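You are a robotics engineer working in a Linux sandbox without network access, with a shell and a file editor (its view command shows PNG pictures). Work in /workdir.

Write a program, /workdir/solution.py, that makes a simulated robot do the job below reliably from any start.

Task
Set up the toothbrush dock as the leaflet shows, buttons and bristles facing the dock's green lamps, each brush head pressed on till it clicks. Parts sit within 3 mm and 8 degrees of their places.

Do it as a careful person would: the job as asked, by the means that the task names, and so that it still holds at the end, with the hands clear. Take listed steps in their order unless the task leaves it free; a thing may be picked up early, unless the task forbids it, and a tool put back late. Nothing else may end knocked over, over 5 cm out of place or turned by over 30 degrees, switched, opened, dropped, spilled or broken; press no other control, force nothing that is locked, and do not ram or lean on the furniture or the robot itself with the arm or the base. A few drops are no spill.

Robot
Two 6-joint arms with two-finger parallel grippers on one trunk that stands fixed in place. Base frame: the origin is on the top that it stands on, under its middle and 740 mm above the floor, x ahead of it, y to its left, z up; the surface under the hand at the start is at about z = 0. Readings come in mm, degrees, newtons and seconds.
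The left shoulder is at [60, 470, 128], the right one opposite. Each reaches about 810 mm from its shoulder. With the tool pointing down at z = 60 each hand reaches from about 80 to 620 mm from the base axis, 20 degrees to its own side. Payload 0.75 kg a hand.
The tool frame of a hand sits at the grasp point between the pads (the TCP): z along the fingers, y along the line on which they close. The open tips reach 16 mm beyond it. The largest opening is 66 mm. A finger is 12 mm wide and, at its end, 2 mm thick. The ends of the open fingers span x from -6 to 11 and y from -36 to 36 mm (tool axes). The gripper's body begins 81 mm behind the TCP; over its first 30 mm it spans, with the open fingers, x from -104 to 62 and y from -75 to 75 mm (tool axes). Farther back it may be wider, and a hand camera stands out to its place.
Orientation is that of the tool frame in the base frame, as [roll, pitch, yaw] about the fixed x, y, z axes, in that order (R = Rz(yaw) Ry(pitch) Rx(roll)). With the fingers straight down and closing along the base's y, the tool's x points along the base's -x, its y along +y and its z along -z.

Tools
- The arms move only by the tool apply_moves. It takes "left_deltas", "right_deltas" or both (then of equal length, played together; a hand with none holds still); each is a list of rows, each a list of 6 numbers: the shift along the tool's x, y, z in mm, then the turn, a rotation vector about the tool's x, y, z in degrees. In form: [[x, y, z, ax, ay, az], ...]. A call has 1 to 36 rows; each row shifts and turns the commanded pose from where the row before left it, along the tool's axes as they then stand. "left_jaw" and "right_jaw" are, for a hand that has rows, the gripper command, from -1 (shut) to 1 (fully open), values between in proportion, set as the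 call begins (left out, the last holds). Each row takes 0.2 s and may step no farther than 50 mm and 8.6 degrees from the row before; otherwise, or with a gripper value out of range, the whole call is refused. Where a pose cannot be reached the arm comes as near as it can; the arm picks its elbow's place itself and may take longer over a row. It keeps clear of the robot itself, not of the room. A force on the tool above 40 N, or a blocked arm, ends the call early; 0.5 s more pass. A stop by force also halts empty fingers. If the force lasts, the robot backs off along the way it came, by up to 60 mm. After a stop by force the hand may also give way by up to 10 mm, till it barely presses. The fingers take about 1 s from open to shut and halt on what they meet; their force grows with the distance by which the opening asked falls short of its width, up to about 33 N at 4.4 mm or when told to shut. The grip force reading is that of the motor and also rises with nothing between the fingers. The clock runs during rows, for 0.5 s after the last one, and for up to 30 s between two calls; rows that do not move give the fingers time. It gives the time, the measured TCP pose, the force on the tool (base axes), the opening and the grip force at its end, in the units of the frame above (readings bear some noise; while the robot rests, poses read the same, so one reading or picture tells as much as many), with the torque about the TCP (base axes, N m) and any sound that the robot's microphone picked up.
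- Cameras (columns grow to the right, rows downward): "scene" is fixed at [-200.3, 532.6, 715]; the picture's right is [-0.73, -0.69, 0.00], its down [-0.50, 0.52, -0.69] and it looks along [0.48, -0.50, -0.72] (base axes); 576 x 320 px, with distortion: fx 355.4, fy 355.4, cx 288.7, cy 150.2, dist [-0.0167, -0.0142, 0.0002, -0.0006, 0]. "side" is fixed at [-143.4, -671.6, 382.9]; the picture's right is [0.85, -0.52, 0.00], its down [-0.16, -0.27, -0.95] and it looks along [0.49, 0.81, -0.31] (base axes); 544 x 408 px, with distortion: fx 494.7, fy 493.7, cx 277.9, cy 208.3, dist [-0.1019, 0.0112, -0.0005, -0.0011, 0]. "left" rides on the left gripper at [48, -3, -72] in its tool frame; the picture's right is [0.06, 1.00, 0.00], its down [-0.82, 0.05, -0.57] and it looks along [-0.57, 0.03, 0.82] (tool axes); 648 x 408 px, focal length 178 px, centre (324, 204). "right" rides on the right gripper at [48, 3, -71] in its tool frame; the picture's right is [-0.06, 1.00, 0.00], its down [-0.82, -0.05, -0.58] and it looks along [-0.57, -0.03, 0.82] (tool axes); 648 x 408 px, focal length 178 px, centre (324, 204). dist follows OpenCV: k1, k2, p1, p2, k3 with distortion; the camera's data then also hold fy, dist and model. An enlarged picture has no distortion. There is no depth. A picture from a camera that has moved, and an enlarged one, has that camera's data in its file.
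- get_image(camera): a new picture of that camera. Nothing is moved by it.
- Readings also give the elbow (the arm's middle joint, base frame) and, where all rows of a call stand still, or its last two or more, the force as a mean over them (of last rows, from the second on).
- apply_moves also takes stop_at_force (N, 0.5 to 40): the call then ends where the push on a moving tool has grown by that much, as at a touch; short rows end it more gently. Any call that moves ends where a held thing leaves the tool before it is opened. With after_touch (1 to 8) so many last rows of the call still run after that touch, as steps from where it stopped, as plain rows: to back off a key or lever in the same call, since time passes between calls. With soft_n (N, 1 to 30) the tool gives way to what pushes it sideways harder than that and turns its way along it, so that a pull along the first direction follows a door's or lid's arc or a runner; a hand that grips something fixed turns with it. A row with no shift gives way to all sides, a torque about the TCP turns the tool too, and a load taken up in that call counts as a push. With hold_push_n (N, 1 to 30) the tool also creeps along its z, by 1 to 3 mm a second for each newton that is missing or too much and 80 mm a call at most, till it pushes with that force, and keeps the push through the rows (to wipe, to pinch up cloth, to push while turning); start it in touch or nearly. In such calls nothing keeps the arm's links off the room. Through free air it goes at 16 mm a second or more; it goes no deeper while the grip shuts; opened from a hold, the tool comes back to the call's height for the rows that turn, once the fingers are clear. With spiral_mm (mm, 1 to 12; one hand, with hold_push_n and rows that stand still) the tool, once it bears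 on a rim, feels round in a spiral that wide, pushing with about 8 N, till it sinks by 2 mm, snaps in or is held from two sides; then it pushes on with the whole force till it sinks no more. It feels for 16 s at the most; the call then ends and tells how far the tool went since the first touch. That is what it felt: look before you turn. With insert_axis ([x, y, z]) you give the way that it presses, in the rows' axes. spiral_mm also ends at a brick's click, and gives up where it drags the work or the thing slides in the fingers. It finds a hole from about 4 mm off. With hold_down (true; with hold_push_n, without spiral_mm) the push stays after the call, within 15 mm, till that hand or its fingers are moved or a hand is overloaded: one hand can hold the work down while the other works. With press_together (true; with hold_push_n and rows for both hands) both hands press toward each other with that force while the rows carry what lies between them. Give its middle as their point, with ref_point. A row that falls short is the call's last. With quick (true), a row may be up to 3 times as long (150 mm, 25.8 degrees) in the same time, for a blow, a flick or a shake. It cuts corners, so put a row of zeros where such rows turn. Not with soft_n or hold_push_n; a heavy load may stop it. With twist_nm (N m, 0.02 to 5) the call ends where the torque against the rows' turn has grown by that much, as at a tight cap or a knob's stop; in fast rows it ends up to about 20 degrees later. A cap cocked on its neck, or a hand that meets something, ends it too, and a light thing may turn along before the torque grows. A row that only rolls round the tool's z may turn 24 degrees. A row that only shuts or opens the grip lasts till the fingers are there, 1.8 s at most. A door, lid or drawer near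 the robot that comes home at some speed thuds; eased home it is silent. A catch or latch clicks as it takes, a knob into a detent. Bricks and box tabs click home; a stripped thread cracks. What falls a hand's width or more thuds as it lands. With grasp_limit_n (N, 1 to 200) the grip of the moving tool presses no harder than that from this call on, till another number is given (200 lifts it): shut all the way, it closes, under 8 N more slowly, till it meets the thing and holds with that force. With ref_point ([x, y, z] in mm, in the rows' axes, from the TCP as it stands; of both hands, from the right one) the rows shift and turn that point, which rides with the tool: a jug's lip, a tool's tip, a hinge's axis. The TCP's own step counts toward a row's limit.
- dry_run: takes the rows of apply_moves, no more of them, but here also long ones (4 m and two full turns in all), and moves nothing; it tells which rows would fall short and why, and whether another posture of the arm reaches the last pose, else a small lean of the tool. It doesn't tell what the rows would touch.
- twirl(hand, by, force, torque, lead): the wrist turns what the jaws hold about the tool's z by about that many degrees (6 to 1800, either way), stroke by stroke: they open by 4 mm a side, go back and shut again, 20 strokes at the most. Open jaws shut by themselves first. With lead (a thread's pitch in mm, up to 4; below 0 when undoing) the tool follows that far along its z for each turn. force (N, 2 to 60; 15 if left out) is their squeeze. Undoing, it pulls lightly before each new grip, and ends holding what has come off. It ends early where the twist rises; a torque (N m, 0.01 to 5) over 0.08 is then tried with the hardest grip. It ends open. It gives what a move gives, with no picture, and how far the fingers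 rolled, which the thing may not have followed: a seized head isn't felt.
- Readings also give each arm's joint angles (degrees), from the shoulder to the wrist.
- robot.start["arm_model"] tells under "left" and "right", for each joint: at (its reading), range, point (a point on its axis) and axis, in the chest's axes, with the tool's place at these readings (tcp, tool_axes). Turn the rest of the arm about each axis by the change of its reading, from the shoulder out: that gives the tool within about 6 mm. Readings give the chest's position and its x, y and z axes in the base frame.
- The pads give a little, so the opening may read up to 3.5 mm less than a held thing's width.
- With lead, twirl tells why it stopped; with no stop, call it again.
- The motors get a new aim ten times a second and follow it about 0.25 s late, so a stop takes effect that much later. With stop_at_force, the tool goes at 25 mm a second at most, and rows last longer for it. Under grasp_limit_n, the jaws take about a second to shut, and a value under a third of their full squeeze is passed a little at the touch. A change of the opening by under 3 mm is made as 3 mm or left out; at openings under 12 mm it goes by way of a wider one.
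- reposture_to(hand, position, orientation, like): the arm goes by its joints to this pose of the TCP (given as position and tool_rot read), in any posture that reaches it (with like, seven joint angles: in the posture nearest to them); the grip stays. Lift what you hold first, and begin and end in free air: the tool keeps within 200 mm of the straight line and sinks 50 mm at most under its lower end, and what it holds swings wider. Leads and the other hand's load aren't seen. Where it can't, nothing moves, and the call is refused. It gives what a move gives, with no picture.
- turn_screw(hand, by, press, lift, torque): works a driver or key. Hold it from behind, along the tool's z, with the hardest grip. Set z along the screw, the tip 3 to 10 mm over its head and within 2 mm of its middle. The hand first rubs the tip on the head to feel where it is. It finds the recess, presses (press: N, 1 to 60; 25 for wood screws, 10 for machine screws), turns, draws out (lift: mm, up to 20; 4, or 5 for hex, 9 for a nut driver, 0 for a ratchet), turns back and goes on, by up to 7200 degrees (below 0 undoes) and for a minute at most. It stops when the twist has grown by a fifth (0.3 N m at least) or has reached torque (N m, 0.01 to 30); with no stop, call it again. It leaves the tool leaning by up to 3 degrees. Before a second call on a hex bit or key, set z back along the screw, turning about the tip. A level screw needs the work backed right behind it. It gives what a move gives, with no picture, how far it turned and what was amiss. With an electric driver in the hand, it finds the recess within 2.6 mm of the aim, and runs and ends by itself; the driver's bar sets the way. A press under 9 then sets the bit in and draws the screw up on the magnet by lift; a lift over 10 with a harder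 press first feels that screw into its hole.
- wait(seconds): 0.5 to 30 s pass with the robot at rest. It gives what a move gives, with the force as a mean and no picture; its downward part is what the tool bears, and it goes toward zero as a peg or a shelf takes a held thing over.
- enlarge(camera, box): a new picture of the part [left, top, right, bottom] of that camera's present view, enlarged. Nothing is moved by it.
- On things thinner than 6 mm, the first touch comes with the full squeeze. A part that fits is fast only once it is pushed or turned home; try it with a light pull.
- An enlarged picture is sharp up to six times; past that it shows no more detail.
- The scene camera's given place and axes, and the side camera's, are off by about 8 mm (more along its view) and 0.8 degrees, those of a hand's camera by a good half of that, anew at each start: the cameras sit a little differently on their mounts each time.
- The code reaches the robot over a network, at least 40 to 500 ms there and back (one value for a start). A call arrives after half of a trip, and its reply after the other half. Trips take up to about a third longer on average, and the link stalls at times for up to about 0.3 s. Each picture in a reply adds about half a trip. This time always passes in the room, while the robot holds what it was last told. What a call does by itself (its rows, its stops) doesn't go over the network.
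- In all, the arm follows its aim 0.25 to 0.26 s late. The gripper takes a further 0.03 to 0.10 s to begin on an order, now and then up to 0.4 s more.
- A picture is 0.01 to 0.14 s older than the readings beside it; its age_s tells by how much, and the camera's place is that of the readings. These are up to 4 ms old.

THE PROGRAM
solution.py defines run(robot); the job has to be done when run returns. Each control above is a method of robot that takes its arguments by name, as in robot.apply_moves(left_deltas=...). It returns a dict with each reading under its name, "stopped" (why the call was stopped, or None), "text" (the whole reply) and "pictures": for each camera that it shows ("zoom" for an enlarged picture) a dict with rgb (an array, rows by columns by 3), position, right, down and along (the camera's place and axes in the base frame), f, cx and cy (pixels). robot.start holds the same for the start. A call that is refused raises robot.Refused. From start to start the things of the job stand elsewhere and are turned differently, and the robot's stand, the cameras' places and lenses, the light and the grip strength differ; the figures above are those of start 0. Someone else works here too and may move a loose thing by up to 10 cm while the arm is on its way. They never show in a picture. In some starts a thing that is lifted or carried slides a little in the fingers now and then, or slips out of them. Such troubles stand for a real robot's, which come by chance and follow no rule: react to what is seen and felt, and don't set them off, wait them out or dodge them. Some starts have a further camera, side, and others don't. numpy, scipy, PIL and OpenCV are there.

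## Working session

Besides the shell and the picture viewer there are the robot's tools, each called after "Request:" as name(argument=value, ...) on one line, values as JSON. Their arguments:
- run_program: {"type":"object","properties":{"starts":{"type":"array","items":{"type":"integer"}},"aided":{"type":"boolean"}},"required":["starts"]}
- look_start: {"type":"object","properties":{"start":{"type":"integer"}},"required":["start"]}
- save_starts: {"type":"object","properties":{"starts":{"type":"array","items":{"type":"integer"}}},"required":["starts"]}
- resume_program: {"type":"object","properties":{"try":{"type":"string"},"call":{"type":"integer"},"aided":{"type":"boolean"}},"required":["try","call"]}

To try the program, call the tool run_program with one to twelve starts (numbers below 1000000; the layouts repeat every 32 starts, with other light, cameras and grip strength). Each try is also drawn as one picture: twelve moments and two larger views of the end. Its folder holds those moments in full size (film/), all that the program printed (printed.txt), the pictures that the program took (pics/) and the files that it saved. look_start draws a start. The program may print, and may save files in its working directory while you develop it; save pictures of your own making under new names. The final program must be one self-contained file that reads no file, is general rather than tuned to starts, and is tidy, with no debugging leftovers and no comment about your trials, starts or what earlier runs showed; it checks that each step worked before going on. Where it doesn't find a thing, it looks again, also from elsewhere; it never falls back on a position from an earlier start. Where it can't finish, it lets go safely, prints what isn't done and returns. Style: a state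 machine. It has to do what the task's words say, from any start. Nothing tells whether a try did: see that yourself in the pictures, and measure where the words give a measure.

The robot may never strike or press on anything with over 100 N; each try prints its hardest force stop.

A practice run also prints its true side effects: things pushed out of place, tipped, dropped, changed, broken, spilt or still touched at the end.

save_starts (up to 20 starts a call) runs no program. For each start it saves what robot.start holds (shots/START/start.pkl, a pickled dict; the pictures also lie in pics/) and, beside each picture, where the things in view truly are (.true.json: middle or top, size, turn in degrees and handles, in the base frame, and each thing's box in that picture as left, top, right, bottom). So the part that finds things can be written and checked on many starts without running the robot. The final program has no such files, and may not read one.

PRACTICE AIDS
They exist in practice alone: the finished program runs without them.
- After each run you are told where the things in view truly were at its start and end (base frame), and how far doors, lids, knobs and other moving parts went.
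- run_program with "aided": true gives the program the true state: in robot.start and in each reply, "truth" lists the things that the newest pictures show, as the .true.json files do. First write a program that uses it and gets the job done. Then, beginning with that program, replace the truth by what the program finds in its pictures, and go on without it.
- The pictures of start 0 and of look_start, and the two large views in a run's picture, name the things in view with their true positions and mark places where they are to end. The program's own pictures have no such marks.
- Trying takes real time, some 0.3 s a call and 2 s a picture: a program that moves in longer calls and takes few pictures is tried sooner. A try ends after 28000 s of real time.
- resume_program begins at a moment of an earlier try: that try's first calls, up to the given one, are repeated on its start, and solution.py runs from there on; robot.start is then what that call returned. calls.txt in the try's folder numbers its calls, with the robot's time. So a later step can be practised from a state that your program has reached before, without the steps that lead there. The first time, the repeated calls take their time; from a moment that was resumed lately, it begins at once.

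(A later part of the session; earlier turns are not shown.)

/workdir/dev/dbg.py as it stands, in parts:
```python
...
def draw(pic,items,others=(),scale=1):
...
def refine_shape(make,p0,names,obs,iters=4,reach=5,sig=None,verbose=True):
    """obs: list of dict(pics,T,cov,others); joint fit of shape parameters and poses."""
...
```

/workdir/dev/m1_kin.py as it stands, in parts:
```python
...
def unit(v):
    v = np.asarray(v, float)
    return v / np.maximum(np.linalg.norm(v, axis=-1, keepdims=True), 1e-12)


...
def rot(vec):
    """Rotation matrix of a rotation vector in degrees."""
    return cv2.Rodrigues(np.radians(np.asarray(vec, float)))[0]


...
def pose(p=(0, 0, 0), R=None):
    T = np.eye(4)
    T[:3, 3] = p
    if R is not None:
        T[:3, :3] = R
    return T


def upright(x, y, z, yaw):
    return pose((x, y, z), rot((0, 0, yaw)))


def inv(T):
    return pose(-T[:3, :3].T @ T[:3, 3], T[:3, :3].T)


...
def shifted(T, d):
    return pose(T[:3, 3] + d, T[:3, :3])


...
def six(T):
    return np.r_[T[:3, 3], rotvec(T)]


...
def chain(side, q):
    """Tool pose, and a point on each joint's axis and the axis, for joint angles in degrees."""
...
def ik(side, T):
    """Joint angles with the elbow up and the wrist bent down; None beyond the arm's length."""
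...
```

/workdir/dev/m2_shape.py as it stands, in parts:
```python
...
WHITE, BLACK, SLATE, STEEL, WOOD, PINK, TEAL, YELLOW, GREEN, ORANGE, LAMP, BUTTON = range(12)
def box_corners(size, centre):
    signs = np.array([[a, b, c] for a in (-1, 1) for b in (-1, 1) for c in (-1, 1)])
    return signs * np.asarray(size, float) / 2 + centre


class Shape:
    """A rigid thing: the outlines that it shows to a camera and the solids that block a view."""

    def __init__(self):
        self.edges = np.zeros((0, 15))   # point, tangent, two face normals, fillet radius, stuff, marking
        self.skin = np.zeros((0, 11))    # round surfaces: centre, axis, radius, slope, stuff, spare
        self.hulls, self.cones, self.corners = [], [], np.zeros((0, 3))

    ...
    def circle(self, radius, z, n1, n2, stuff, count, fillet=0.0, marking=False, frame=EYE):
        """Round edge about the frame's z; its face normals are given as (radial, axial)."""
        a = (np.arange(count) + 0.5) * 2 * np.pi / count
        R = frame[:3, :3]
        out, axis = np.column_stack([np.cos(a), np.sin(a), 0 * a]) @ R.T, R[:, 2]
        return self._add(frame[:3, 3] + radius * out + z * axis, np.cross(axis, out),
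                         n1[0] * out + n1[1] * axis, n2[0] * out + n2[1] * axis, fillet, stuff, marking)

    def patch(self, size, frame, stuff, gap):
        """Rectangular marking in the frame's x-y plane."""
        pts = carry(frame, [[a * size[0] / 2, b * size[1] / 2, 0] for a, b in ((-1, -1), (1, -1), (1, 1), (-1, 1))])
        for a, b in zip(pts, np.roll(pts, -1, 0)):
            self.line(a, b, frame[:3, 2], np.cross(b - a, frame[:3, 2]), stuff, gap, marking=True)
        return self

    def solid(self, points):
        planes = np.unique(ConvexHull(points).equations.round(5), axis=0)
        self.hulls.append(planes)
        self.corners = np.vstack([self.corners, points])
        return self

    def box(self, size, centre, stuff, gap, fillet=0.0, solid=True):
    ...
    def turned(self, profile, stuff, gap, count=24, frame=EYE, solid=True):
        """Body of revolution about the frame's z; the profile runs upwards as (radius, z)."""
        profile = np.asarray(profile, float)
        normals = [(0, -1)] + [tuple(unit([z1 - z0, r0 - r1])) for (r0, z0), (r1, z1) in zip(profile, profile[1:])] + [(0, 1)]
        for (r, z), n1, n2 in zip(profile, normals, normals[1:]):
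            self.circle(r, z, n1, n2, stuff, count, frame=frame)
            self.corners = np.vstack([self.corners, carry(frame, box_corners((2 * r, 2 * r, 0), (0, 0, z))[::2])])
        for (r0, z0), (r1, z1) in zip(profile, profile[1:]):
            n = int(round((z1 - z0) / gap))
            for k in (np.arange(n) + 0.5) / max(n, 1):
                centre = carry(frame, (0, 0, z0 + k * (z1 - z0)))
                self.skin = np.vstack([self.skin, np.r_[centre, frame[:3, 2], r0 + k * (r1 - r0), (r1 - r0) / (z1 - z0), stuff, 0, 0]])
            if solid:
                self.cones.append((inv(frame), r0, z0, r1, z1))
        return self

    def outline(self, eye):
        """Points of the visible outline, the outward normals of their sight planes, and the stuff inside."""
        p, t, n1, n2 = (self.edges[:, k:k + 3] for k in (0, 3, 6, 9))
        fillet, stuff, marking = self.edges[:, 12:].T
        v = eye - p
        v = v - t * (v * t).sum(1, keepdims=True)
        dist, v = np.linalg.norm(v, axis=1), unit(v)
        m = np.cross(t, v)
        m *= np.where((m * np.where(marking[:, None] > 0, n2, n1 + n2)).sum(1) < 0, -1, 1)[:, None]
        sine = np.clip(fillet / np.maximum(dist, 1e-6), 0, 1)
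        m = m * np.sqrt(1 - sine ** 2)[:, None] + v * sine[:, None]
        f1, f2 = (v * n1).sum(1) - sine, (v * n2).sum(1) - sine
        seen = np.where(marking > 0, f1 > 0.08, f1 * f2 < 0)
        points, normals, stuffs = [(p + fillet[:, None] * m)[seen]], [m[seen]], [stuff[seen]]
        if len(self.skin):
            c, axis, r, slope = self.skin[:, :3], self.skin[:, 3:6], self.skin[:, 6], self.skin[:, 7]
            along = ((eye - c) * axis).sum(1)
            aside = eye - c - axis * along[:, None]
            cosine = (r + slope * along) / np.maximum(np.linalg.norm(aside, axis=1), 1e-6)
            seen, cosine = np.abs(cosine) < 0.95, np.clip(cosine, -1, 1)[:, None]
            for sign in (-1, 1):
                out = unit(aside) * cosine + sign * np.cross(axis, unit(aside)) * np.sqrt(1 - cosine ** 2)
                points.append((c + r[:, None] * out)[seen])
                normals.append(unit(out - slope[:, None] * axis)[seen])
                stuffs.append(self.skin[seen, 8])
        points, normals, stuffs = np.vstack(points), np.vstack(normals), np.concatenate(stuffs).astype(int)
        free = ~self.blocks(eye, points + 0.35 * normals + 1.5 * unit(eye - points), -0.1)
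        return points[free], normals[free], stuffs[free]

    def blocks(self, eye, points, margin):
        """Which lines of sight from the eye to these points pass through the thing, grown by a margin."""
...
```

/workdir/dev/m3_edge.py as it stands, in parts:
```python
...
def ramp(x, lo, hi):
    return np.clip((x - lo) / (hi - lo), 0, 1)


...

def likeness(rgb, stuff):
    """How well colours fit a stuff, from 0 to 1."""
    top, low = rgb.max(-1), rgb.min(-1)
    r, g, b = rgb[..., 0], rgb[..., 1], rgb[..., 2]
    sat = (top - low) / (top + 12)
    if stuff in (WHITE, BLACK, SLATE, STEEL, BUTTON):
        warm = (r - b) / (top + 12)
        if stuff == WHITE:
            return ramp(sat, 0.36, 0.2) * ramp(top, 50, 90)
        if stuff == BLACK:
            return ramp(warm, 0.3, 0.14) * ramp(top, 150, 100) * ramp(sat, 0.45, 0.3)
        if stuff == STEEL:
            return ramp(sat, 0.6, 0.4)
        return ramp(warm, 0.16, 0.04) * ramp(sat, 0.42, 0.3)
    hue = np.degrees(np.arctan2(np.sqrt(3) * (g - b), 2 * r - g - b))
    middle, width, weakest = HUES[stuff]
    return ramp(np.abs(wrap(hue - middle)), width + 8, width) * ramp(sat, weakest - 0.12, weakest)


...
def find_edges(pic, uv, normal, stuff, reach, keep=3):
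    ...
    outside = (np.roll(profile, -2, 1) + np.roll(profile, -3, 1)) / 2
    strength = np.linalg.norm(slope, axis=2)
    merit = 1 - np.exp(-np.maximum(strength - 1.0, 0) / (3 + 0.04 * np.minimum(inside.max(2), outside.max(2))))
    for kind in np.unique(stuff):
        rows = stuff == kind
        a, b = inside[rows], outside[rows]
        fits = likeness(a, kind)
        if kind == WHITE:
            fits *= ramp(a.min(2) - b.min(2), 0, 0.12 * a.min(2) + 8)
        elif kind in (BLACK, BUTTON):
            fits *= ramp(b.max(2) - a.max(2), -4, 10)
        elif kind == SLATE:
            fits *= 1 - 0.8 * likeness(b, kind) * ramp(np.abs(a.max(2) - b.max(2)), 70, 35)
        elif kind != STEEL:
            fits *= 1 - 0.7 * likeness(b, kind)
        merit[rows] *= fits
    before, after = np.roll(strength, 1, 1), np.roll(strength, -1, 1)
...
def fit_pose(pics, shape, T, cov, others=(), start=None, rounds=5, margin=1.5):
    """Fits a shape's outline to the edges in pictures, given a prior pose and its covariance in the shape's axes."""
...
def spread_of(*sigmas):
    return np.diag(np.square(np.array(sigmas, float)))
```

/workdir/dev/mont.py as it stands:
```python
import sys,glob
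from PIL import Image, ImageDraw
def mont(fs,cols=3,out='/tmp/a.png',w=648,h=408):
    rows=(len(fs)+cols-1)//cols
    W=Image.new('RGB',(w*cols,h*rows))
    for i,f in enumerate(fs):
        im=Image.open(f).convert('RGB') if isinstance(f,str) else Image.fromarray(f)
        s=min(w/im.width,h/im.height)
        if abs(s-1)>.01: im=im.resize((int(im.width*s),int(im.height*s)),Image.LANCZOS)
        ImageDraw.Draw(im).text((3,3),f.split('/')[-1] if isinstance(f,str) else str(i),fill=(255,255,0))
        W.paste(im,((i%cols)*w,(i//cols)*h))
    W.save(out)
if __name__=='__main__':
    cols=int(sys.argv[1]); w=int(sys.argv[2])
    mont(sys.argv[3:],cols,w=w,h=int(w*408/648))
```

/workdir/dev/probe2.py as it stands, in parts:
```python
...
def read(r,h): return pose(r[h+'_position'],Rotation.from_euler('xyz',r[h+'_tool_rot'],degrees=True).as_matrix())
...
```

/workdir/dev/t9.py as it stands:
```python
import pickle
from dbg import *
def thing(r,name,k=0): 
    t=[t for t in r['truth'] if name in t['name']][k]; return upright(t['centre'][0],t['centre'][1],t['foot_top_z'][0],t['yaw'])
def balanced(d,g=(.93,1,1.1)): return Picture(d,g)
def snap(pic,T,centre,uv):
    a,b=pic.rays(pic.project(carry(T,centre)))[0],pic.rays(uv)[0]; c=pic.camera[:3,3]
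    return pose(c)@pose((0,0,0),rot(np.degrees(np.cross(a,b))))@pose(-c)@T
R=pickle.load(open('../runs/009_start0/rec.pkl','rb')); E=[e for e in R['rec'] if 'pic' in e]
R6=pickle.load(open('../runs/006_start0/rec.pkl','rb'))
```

View /tmp/a.png

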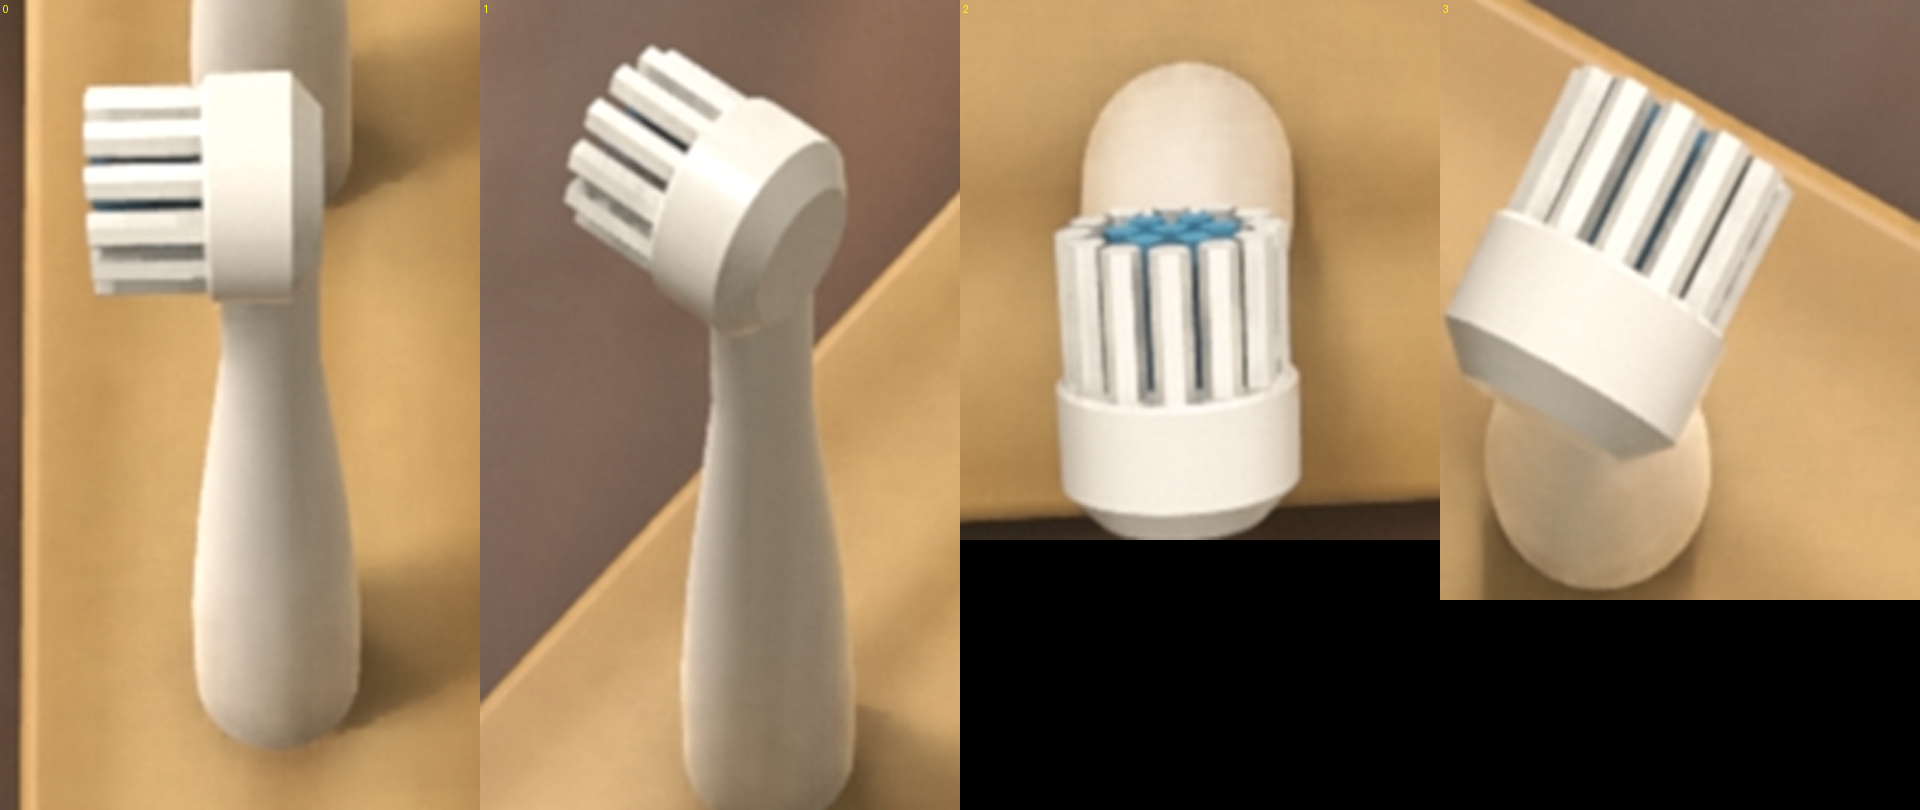

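```bash
cd /workdir/dev; cat > t10.py <<'E'
from t9 import *
ACROSS=rot((90,0,0))
def head(r0=6.8,r1=7.5,r2=7.4,r3=6.6,r4=5.2,r5=3.7,r6=3.1,r7=3.0,rc=6.5,rb=4.5,yb=3.,y1=1.2,y2=-4.,yt=-11.5,rt=5.9,zc=69.5):
    s=Shape().turned([(r0,0),(r1,5),(r2,13),(r3,23),(r4,34),(r5,46),(r6,55),(r7,64)],WHITE,2,24)
    F=pose((0,0,zc),ACROSS)
    s.turned([(rb,-yb),(rc,-y1),(rc,-y2)],WHITE,1.3,24,F); s.turned([(rt,-y2),(rt,-yt)],WHITE,1.3,24,F)
    return s
uvs={4:(247,84),5:(252,221),6:(275,89),7:(264,132),8:(287,191),9:(296,123),10:(273,178)}
H=thing(R['start'],'brush head',2)@pose((0,2,0)); print(H[:3,3])
obs=[]
for k,uv in uvs.items():
    pic=balanced(E[k]['pic']); T=snap(pic,H,(0,-2,69.5),np.array(uv)/.75)
    f=fit_pose([pic],head(),T,spread_of(2,2,5,2,2,4)); obs.append(dict(pics=[pic],T=f.T,T0=T,cov=spread_of(3,3,6,2,2,3)))
p=dict(r0=6.8,r1=7.5,r2=7.4,r3=6.6,r4=5.2,r5=3.7,r6=3.1,r7=3.0,rc=6.5,rb=4.5,yb=3.,y1=1.2,y2=-4.,yt=-11.5,rt=5.9,zc=69.5)
N=[n for n in p if n not in('zc',)]
p=refine_shape(head,p,N,obs,iters=4,reach=6,sig={n:.5 for n in N})
p=refine_shape(head,p,N,obs,iters=3,reach=3,sig={n:.5 for n in N})
for o in obs: print(six(inv(H)@o['T']),o['fit'].share)
ims=[draw(o['pics'][0],[(head(**p),o['T'])])[:,150:500] for o in obs[:4]]
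def ring(R=11.5,h=9,f=.5,r=6.8,c=.7):
    s=Shape().turned([(R-f,0),(R,f),(R,h-f),(R-f,h)],GREEN,2,40)
    s.circle(r+c,h-c,(0,1),(-1,0),GREEN,32,c); return s
G=thing(R['start'],'green'); obs=[]
for k,uv in{0:(281,170),1:(294,128),2:(222,102),3:(296,152)}.items():
    pic=balanced(E[k]['pic']); T=snap(pic,G,(0,0,9),np.array(uv)/.75)
    f=fit_pose([pic],ring(),T,spread_of(2,2,8,2,2,1)); obs.append(dict(pics=[pic],T=f.T,T0=T,cov=spread_of(3,3,8,3,3,1)))
p=refine_shape(ring,dict(R=11.5,h=9,f=.5,r=6.8,c=.7),['r'],obs,iters=4,reach=6)
for o in obs: print(six(inv(G)@o['T']),o['fit'].share)
ims+=[draw(o['pics'][0],[(ring(**p),o['T'])])[:,150:500] for o in obs[:4]]
mont(ims,4,w=440,h=510)
E
python3 t10.py
```

```text
[ 256.73 -200.     12.  ]
rms 0.463 share 0.78 {'r0': (7.65, 0.11), 'r1': (7.79, 0.07), 'r2': (7.53, 0.07), 'r3': (6.87, 0.07), 'r4': (5.77, 0.07), 'r5': (4.27, 0.07), 'r6': (3.54, 0.08), 'r7': (3.7, 0.12), 'rc': (6.55, 0.07), 'rb': (4.37, 0.13), 'yb': (3.62, 0.08), 'y1': (1.46, 0.11), 'y2': (-3.87, 0.08), 'yt': (-11.33, 0.12), 'rt': (6.03, 0.06)}
rms 0.289 share 0.79 {'r0': (7.83, 0.08), 'r1': (7.78, 0.07), 'r2': (7.59, 0.07), 'r3': (6.87, 0.07), 'r4': (5.79, 0.07), 'r5': (4.29, 0.07), 'r6': (3.58, 0.09), 'r7': (3.79, 0.13), 'rc': (6.61, 0.07), 'rb': (4.46, 0.14), 'yb': (3.66, 0.09), 'y1': (1.53, 0.12), 'y2': (-3.93, 0.09), 'yt': (-11.43, 0.13), 'rt': (6.07, 0.06)}
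[-7.97  0.57  2.19 -0.87  1.61 -2.08] 0.8161764705882353
[ -4.8  -13.04  -6.52  -2.92  -0.11   3.47] 0.6715328467153284
[-9.54  3.9  -1.81  0.53  0.83 -2.46] 0.7153284671532847
[ -7.74 -11.09  -5.12  -1.7    2.    -0.71] 0.8085106382978723
[ -8.15 -11.14  -5.7   -1.79   2.18  -0.58] 0.8739495798319328
[ -8.5  -10.32  -5.55  -1.14   2.27  -0.88] 0.7755102040816326
[ -5.92 -11.8   -6.31  -2.35   1.57  -0.28] 0.8661417322834646
rms 0.456 share 0.9 {'r': (6.8, 0.04)}
[ 8.76  4.11 -8.73  0.19 -8.57  0.69] 0.8852459016393442
[ 7.08  2.85 -7.34 -0.82 -2.76  0.67] 0.9508196721311475
[ 7.9   4.47 -6.96  1.95 -1.03 -0.35] 0.8524590163934426
[  9.36  10.38 -10.34   0.14  -3.36   1.13] 0.9206349206349206
```

View /tmp/a.png

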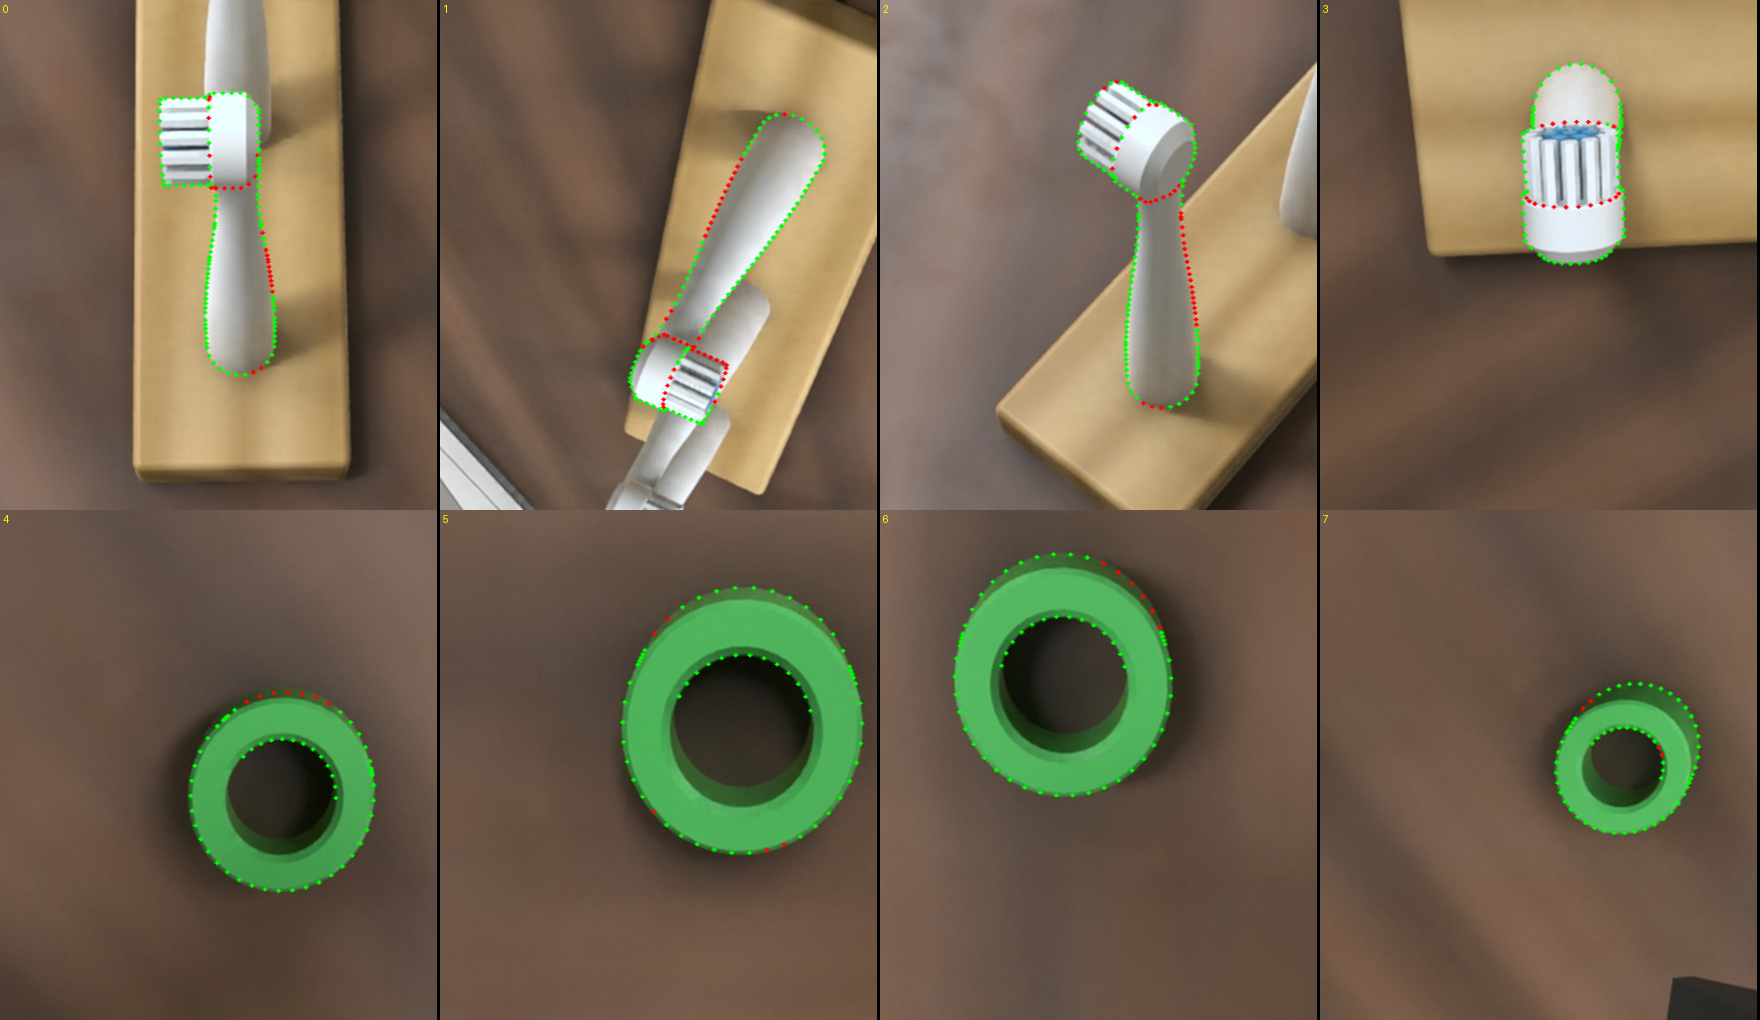

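```bash
cd /workdir/dev; python3 - <<'E'
import re
s=open('m2_shape.py').read()
s=s.replace('''    def __init__(self):
        self.edges''','''    def __init__(self, plain=False):
        self.plain = plain               # of one colour, so that only its outer contour shows
        self.edges''')
s=s.replace('''        free = ~self.blocks(eye, points + 0.35 * normals + 1.5 * unit(eye - points), -0.1)
''','''        depth = -200.0 if self.plain else 1.5
        free = ~self.blocks(eye, points + 0.35 * normals + depth * unit(eye - points), -0.1)
''')
s=s.replace("np.zeros((0, 11))    # round surfaces: centre, axis, radius, slope, stuff, spare","np.zeros((0, 9))     # round surfaces: centre, axis, radius, slope, stuff").replace("stuff, 0, 0]])","stuff]])")
open('m2_shape.py','w').write(s)
s=open('m3_edge.py').read()
s=s.replace("fits *= ramp(a.min(2) - b.min(2), 0, 0.12 * a.min(2) + 8)","fits *= np.maximum(ramp(a.min(2) - b.min(2), 0, 0.12 * a.min(2) + 8), ramp(saturation(b) - saturation(a), 0.05, 0.2))")
s=s.replace('''def likeness(''','''def saturation(rgb):
    return np.ptp(rgb, axis=-1) / (rgb.max(-1) + 12)


def likeness(''').replace('''    top, low = rgb.max(-1), rgb.min(-1)
''','''    top, sat = rgb.max(-1), saturation(rgb)
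''').replace('''    sat = (top - low) / (top + 12)
''','')
open('m3_edge.py','w').write(s)
E
cat > t11.py <<'E'
from t9 import *
P0=dict(r0=12.,r1=13.,r2=13.6,r3=13.8,r4=13.5,r5=12.9,r6=12.1,zs=140.,fs=1.5,rc=6.2,zc=150.,fc=1.,rs=2.,pw=5.5,py=15.,p0=55.,p1=112.,bz=98.,br=4.2)
def handle(col=PINK,r0=0,r1=0,r2=0,r3=0,r4=0,r5=0,r6=0,zs=0,fs=0,rc=0,zc=0,fc=0,rs=0,pw=0,py=0,p0=0,p1=0,bz=0,br=0):
    s=Shape().turned([(r0,0),(r1,4),(r2,30),(r3,60),(r4,90),(r5,115),(r6,zs-fs),(r6-fs,zs)],col,2.5,32)
    s.turned([(rc,zs),(rc,zc-fc),(rc-fc,zc)],WHITE,1.7,24).turned([(rs,zc),(rs,174.4),(rs-.6,175)],STEEL,1.7,12)
    s.box((2*pw,5,p1-p0),np.array([0,2.5-py,(p0+p1)/2]),WHITE,1.9,.8)
    s.circle(br,py+.6,(0,1),(1,0),BUTTON,16,marking=True,frame=pose((0,0,bz),rot((90,0,0))))
    return s
H=upright(293,256,5,-81); obs=[]
# montage pixel of the collar top
for k,uv,dz in((14,(334,118),0),(16,(379,278),0),(21,(327,186),0),(24,(333,335),0),(28,(340,382),75)):
    pic=balanced(R6[k]['pic']); T=snap(pic,shifted(H,(0,0,dz)),(0,0,150),np.array(uv))
    f=fit_pose([pic],handle(**P0),T@pose((0,0,150)) @pose((0,0,-150)),spread_of(6,6,6,2.5,2.5,4),rounds=7); obs.append(dict(pics=[pic],T=f.T,T0=T,cov=spread_of(8,8,8,3,3,4),k=k))
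for k,uv in((18,(346,240)),(30,(337,263))):
    pic=balanced(R6[k]['pic']); T=snap(pic,shifted(H,(0,0,0 if k==18 else 75)),(0,0,19 if k==18 else 0),np.array(uv))
    f=fit_pose([pic],handle(**P0),T,spread_of(3,3,3,2.5,2.5,4),rounds=7); obs.append(dict(pics=[pic],T=f.T,T0=T,cov=spread_of(8,8,8,3,3,4),k=k))
mont([draw(o['pics'][0],[(handle(**P0),o['T'])]) for o in obs],3)
pickle.dump(obs,open('/tmp/hobs.pkl','wb'))
E
python3 t11.py
```

```text
(no output)
```

View /tmp/a.png

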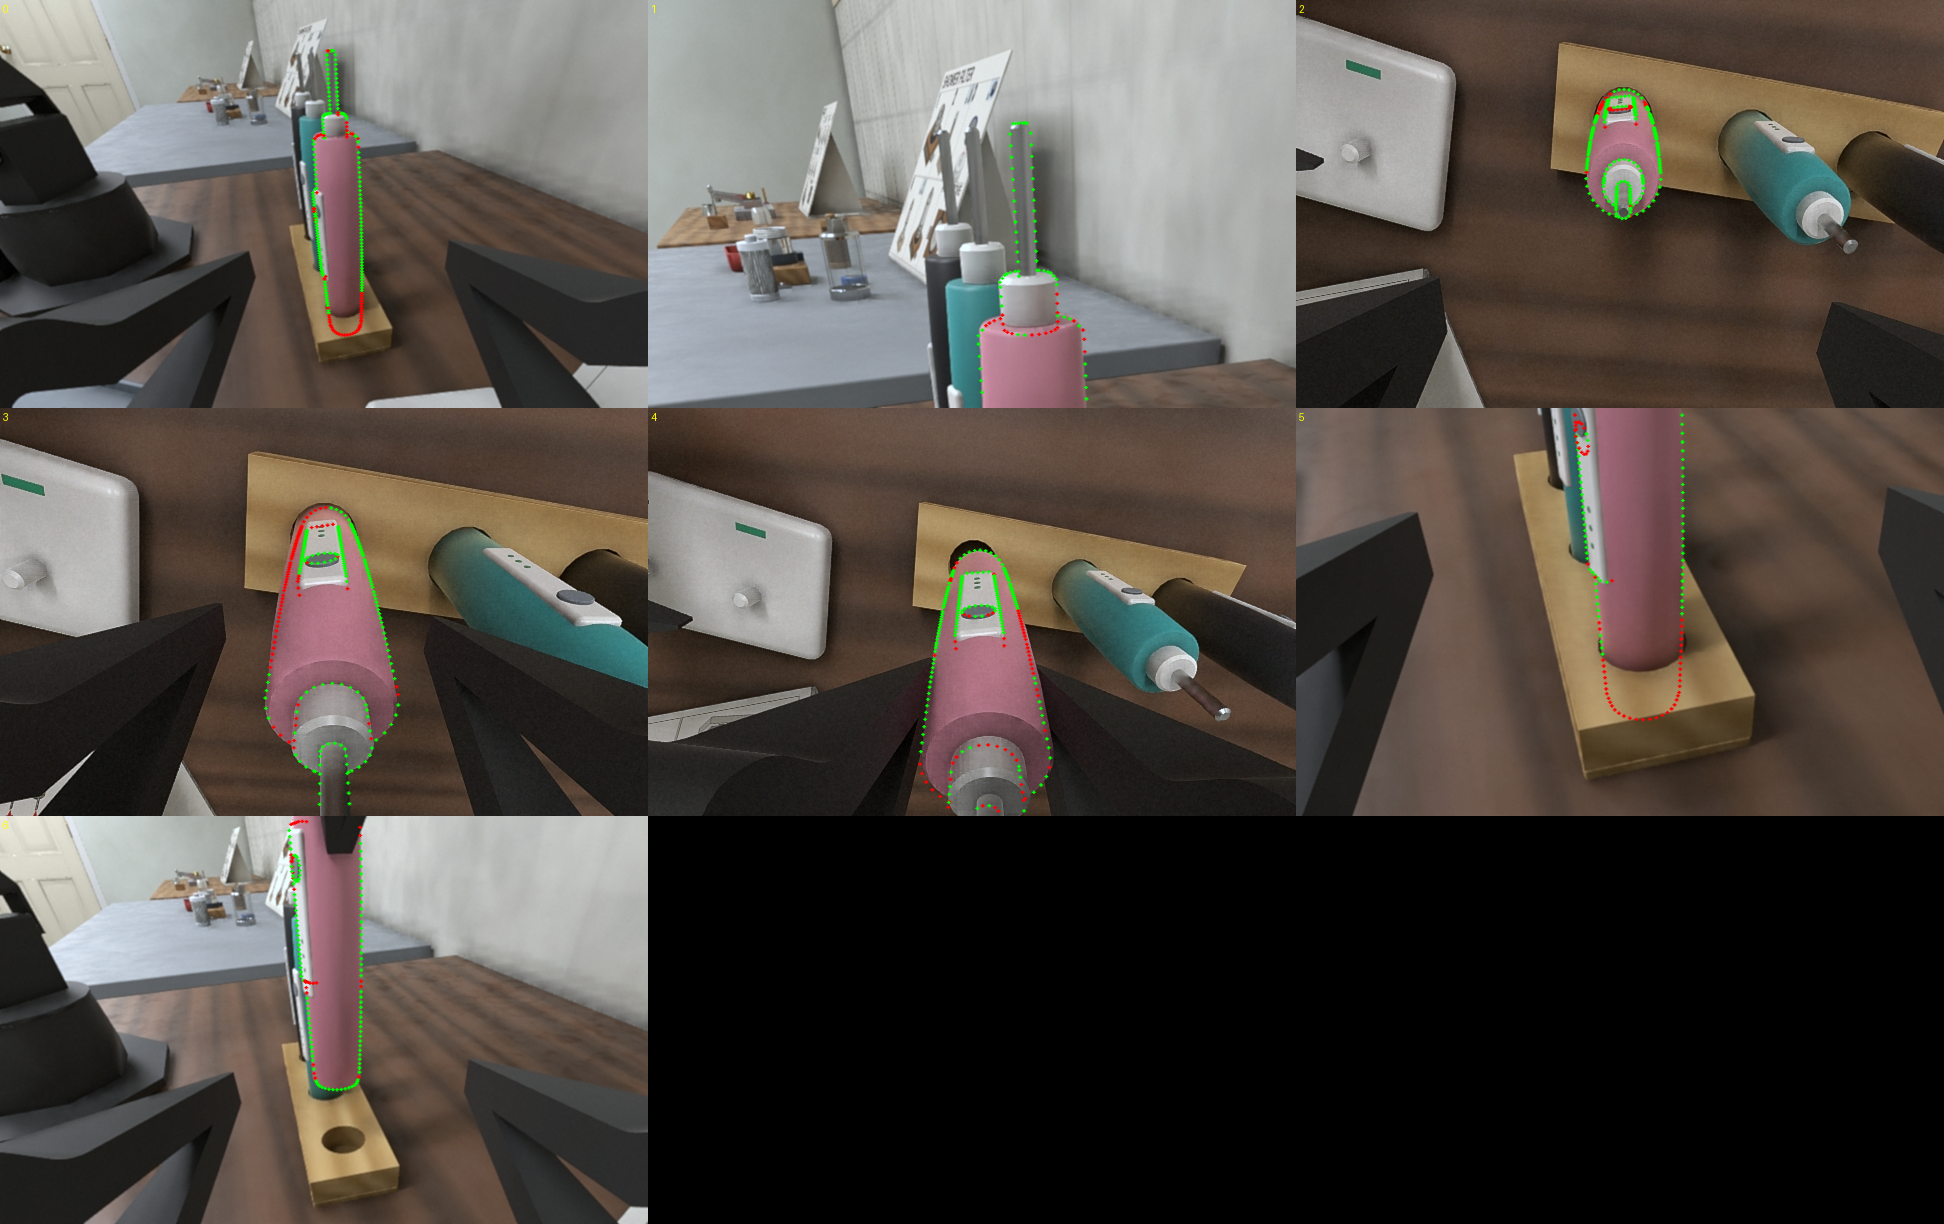

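```bash
cd /workdir/dev; cat > t12.py <<'E'
from t9 import *
P0=dict(r0=12.,r1=13.,r2=13.6,r3=13.8,r4=13.5,r5=12.9,r6=12.1,z6=139.,r7=10.,zs=141.,rc=6.2,zc=150.,fc=1.,rs=2.,pw=5.5,py=15.,p0=52.,p1=108.,bz=98.,br=4.2)
def handle(col=PINK,r0=0,r1=0,r2=0,r3=0,r4=0,r5=0,r6=0,z6=0,r7=0,zs=0,rc=0,zc=0,fc=0,rs=0,pw=0,py=0,p0=0,p1=0,bz=0,br=0):
    s=Shape().turned([(r0,0),(r1,3),(r2,30),(r3,60),(r4,90),(r5,115),(r6,z6),(r7,zs)],col,2.55,32)
    s.turned([(rc,zs),(rc,zc-fc),(rc-fc,zc)],WHITE,1.7,24).turned([(rs,zc),(rs,174.4),(rs-.6,175)],STEEL,1.7,12)
    s.box((2*pw,5,p1-p0),np.array([0,2.5-py,(p0+p1)/2]),WHITE,1.9,.8)
    s.circle(br,py+.6,(0,1),(1,0),BUTTON,16,marking=True,frame=pose((0,0,bz),rot((90,0,0))))
    return s
obs=pickle.load(open('/tmp/hobs.pkl','rb'))
BL=Shape().box((100,100,19),np.array([0,0,9.5]),WOOD,5)
for o in obs:
    if o['k'] in(14,18,21,24): o['others']=[(BL,o['T'])]
N=list(P0); sig={n:(3 if n in('p0','p1','bz','zs','zc','z6') else .5) for n in N}; sig['r3']=.1
p=refine_shape(handle,P0,N,obs,iters=6,reach=8,sig=sig)
p=refine_shape(handle,p,N,obs,iters=5,reach=4,sig=sig)
print([round(o['fit'].share,2) for o in obs])
ims=[draw(o['pics'][0],[(handle(**p),o['T'])],o.get('others',()),2)[:,450:900] for o in obs]
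mont(ims,7,w=280,h=510)
def tray(W=56,H=16,f=.7,hr=5.5,fl=2.,pitch=60,wall=2.5):
    s=Shape().box((172,W,H),np.array([0,0,H/2]),SLATE,4,f,solid=False)
    for k in(-1,0,1):
        s.circle(hr,fl,(0,1),(-1,0),SLATE,20,frame=pose((k*pitch,0,0))); s.circle(hr,0,(-1,0),(0,-1),SLATE,20,frame=pose((k*pitch,0,0)))
    for k in(-1,1): s.solid(box_corners((171.6,wall,H-.4),(0,k*(W/2-wall/2-.2),H/2))); s.solid(box_corners((wall,W-.4,H-.4),(k*(85.8-wall/2),0,H/2)))
    return s
G=thing(R['start'],'tray'); obs=[]
for k,uv in{11:(251,145),12:(251,145),13:(252,157),14:(232,178)}.items():
    pic=balanced(E[k]['pic']); T=snap(pic,G,(0,0,2),np.array(uv)/.75)
    f=fit_pose([pic],tray(),T,spread_of(3,3,8,3,3,3)); obs.append(dict(pics=[pic],T=f.T,T0=T,cov=spread_of(3,3,8,3,3,3)))
p=refine_shape(tray,dict(W=56,H=16,f=.7,hr=5.5,fl=2.,pitch=60),['W','hr','fl','pitch','H'],obs,iters=4,reach=5)
cv2.imwrite('/tmp/h.png',cv2.imread('/tmp/a.png'))
ims=[draw(o['pics'][0],[(tray(**p),o['T'])]) for o in obs[1:]]
def dock(py=5,pr=4.5,c=1.5,ph=42):
    s=Shape().box((200,85,22),np.array([0,0,11]),WHITE,4,6.55)
    for k in(-1,0,1): s.patch((15.8,3.84),pose((k*60,-31,22.2)),LAMP,1.5); s.turned([(pr,22),(pr,ph-c),(pr-c,ph)],STEEL,1.5,20,pose((k*60,py,0)))
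    return s
D=upright(295,64,0,-103); obs=[]
for k,uv,pt in((44,(344,207),(0,5,42)),(45,(367,208),(0,5,42)),(8,(163,155),(0,5,42))):
    pic=balanced(R6[k]['pic']); T=snap(pic,D,pt,np.array(uv))
    f=fit_pose([pic],dock(),T,spread_of(5,5,8,3,3,3),rounds=7); obs.append(dict(pics=[pic],T=f.T,T0=T,cov=spread_of(5,5,8,3,3,3)))
p=refine_shape(dock,dict(py=5,pr=4.5,c=1.5,ph=42),['py','pr','ph'],obs,iters=6,reach=6)
ims+=[draw(o['pics'][0],[(dock(**p),o['T'])]) for o in obs]
mont(ims,3); cv2.imwrite('/tmp/a.png',np.vstack([cv2.imread('/tmp/h.png')[:,:1944],cv2.imread('/tmp/a.png')]))
E
python3 t12.py
```

```text
rms 0.439 share 0.9 {'r0': (11.53, 0.44), 'r1': (14.04, 0.14), 'r2': (13.94, 0.09), 'r3': (14.16, 0.06), 'r4': (14.06, 0.08), 'r5': (13.37, 0.08), 'r6': (11.97, 0.09), 'z6': (138.95, 0.26), 'r7': (10.71, 0.3), 'zs': (140.16, 0.25), 'rc': (6.61, 0.05), 'zc': (149.3, 0.2), 'fc': (1.06, 0.12), 'rs': (2.06, 0.03), 'pw': (5.31, 0.04), 'py': (14.64, 0.11), 'p0': (50.48, 0.5), 'p1': (111.91, 0.49), 'bz': (99.98, 0.5), 'br': (4.55, 0.08)}
rms 0.306 share 0.91 {'r0': (11.49, 0.44), 'r1': (14.07, 0.15), 'r2': (13.98, 0.09), 'r3': (14.14, 0.06), 'r4': (14.03, 0.08), 'r5': (13.34, 0.08), 'r6': (11.94, 0.09), 'z6': (139.04, 0.28), 'r7': (10.69, 0.31), 'zs': (140.3, 0.26), 'rc': (6.6, 0.05), 'zc': (149.38, 0.21), 'fc': (1.09, 0.12), 'rs': (2.06, 0.03), 'pw': (5.31, 0.04), 'py': (14.58, 0.11), 'p0': (50.56, 0.51), 'p1': (112.05, 0.51), 'bz': (100.28, 0.52), 'br': (4.61, 0.11)}
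[np.float64(0.85), np.float64(0.9), np.float64(0.98), np.float64(0.93), np.float64(0.95), np.float64(0.87), np.float64(0.92)]
rms 0.35 share 0.97 {'W': (55.93, 0.05), 'hr': (5.6, 0.04), 'fl': (2.85, 0.41), 'pitch': (60.25, 0.08), 'H': (14.78, 0.35)}
rms 0.525 share 0.89 {'py': (5.44, 0.06), 'pr': (4.26, 0.03), 'ph': (40.25, 0.15)}
```

View /tmp/a.png

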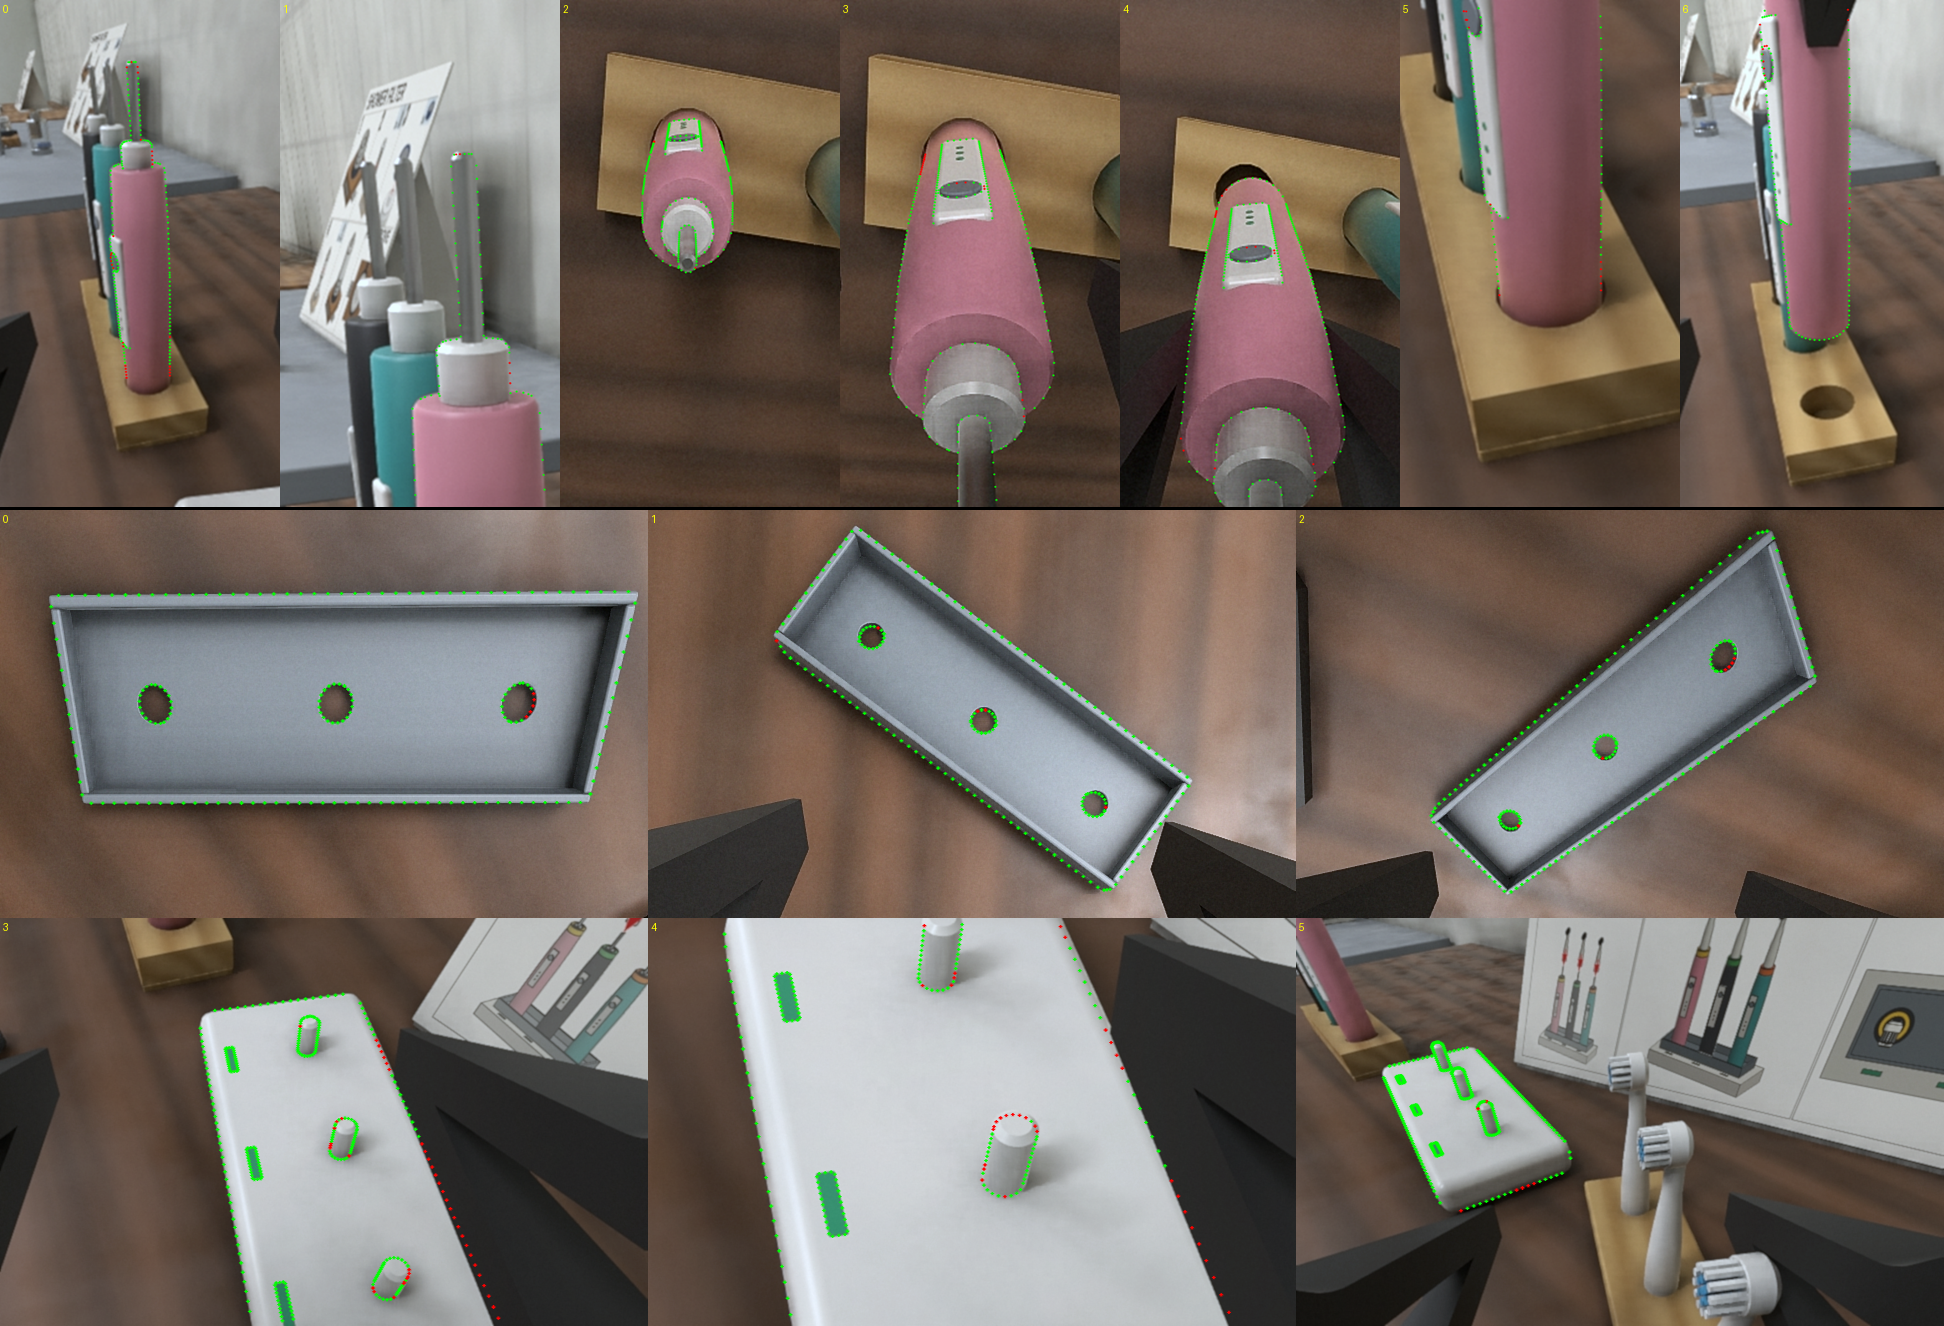

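```bash
cd /workdir/dev; python3 - <<'E'
from t9 import *
def read(r,h): return pose(r[h+'_position'],Rotation.from_euler('xyz',r[h+'_tool_rot'],degrees=True).as_matrix())
for h in('left','right'):
    es=[e for e in R['rec'] if e.get('h')==h and e['tag'] in('step','big')]
    L=[];Tq=[]
    for e in es:
        q=ik(h,read(e['r'],h)); T,pts,ax=chain(h,q)
        Tq.append(np.cross(ax,T[:3,3]-pts)@np.array(e['r'][h+'_force'])/1000+ax@np.array(e['r'][h+'_moment'])); L.append(e['q']-q)
    L=np.array(L);Tq=np.array(Tq)
    print(h,'K Nm/deg',np.array([np.polyfit(L[:,j],Tq[:,j],1)[0] for j in range(6)]),'corr',np.array([np.corrcoef(L[:,j],Tq[:,j])[0,1] for j in range(6)]),'tau sd',Tq.std(0))
import json,glob,collections
S=collections.defaultdict(set)
for f in glob.glob('../shots/*/pics/*.true.json'):
    for t in json.load(open(f))['things']: S[t['name']].add((tuple(t['size']),tuple(t['foot_top_z']),t['tilt']))
for k,v in S.items(): print(k,v)
P=[]
for i in range(32):
    s=pickle.load(open(f'../shots/{i}/start.pkl','rb')); P.append(np.r_[s['left_position'],s['right_position'],s['left_tool_rot'][2],s['right_tool_rot'][2]])
P=np.array(P); print(P.min(0),P.max(0))
E
cd ..; python3 dev/mont.py 6 320 $(for i in 1 2 4 5 7 9 10 12 13 16 18 20 22 23 25 27 29 30; do echo shots/$i/pics/000_scene.png; done) $(for i in 1 2 4 5 7 9 10 12 13 16 18 20; do echo shots/$i/pics/000_left.png; done)
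```

```text
left K Nm/deg [-0.49 -0.54 -0.8  -0.2  -0.19 -0.  ] corr [-0.32 -0.75 -0.67 -0.36 -0.23 -0.02] tau sd [0.18 0.38 0.37 0.11 0.21 0.02]
right K Nm/deg [ 0.14 -0.46 -0.88 -0.11 -0.57  0.02] corr [ 0.1  -0.72 -0.37 -0.16 -0.37  0.13] tau sd [0.24 0.38 0.53 0.1  0.38 0.02]
toothbrush dock {((200.0, 85.0, 42.0), (0.0, 42.0), 0)}
drip tray {((172.0, 56.0, 16.0), (0.0, 16.0), 0)}
pink toothbrush handle {((28.0, 28.0, 175.0), (5.0, 180.0), 0)}
yellow name ring {((23.0, 23.0, 9.0), (0.0, 9.0), 0)}
black toothbrush handle {((28.0, 28.0, 175.0), (5.0, 180.0), 0)}
green name ring {((23.0, 23.0, 9.0), (0.0, 9.0), 0)}
teal toothbrush handle {((28.0, 28.0, 175.0), (5.0, 180.0), 0)}
orange name ring {((23.0, 23.0, 9.0), (0.0, 9.0), 0)}
brush head {((15.0, 19.0, 76.0), (12.0, 88.0), 0)}
handle block {((200.0, 56.0, 24.0), (0.0, 24.0), 0)}
peg board {((170.0, 50.0, 28.0), (0.0, 28.0), 0)}
leaflet {((420.0, 193.0, 265.0), (0.0, 265.0), 0)}
[ 277.7   70.6  207.2  280.2 -759.   203.1 -180.  -180. ] [397.5 718.4 342.2 406.5   7.6 285.  180.  180. ]
```

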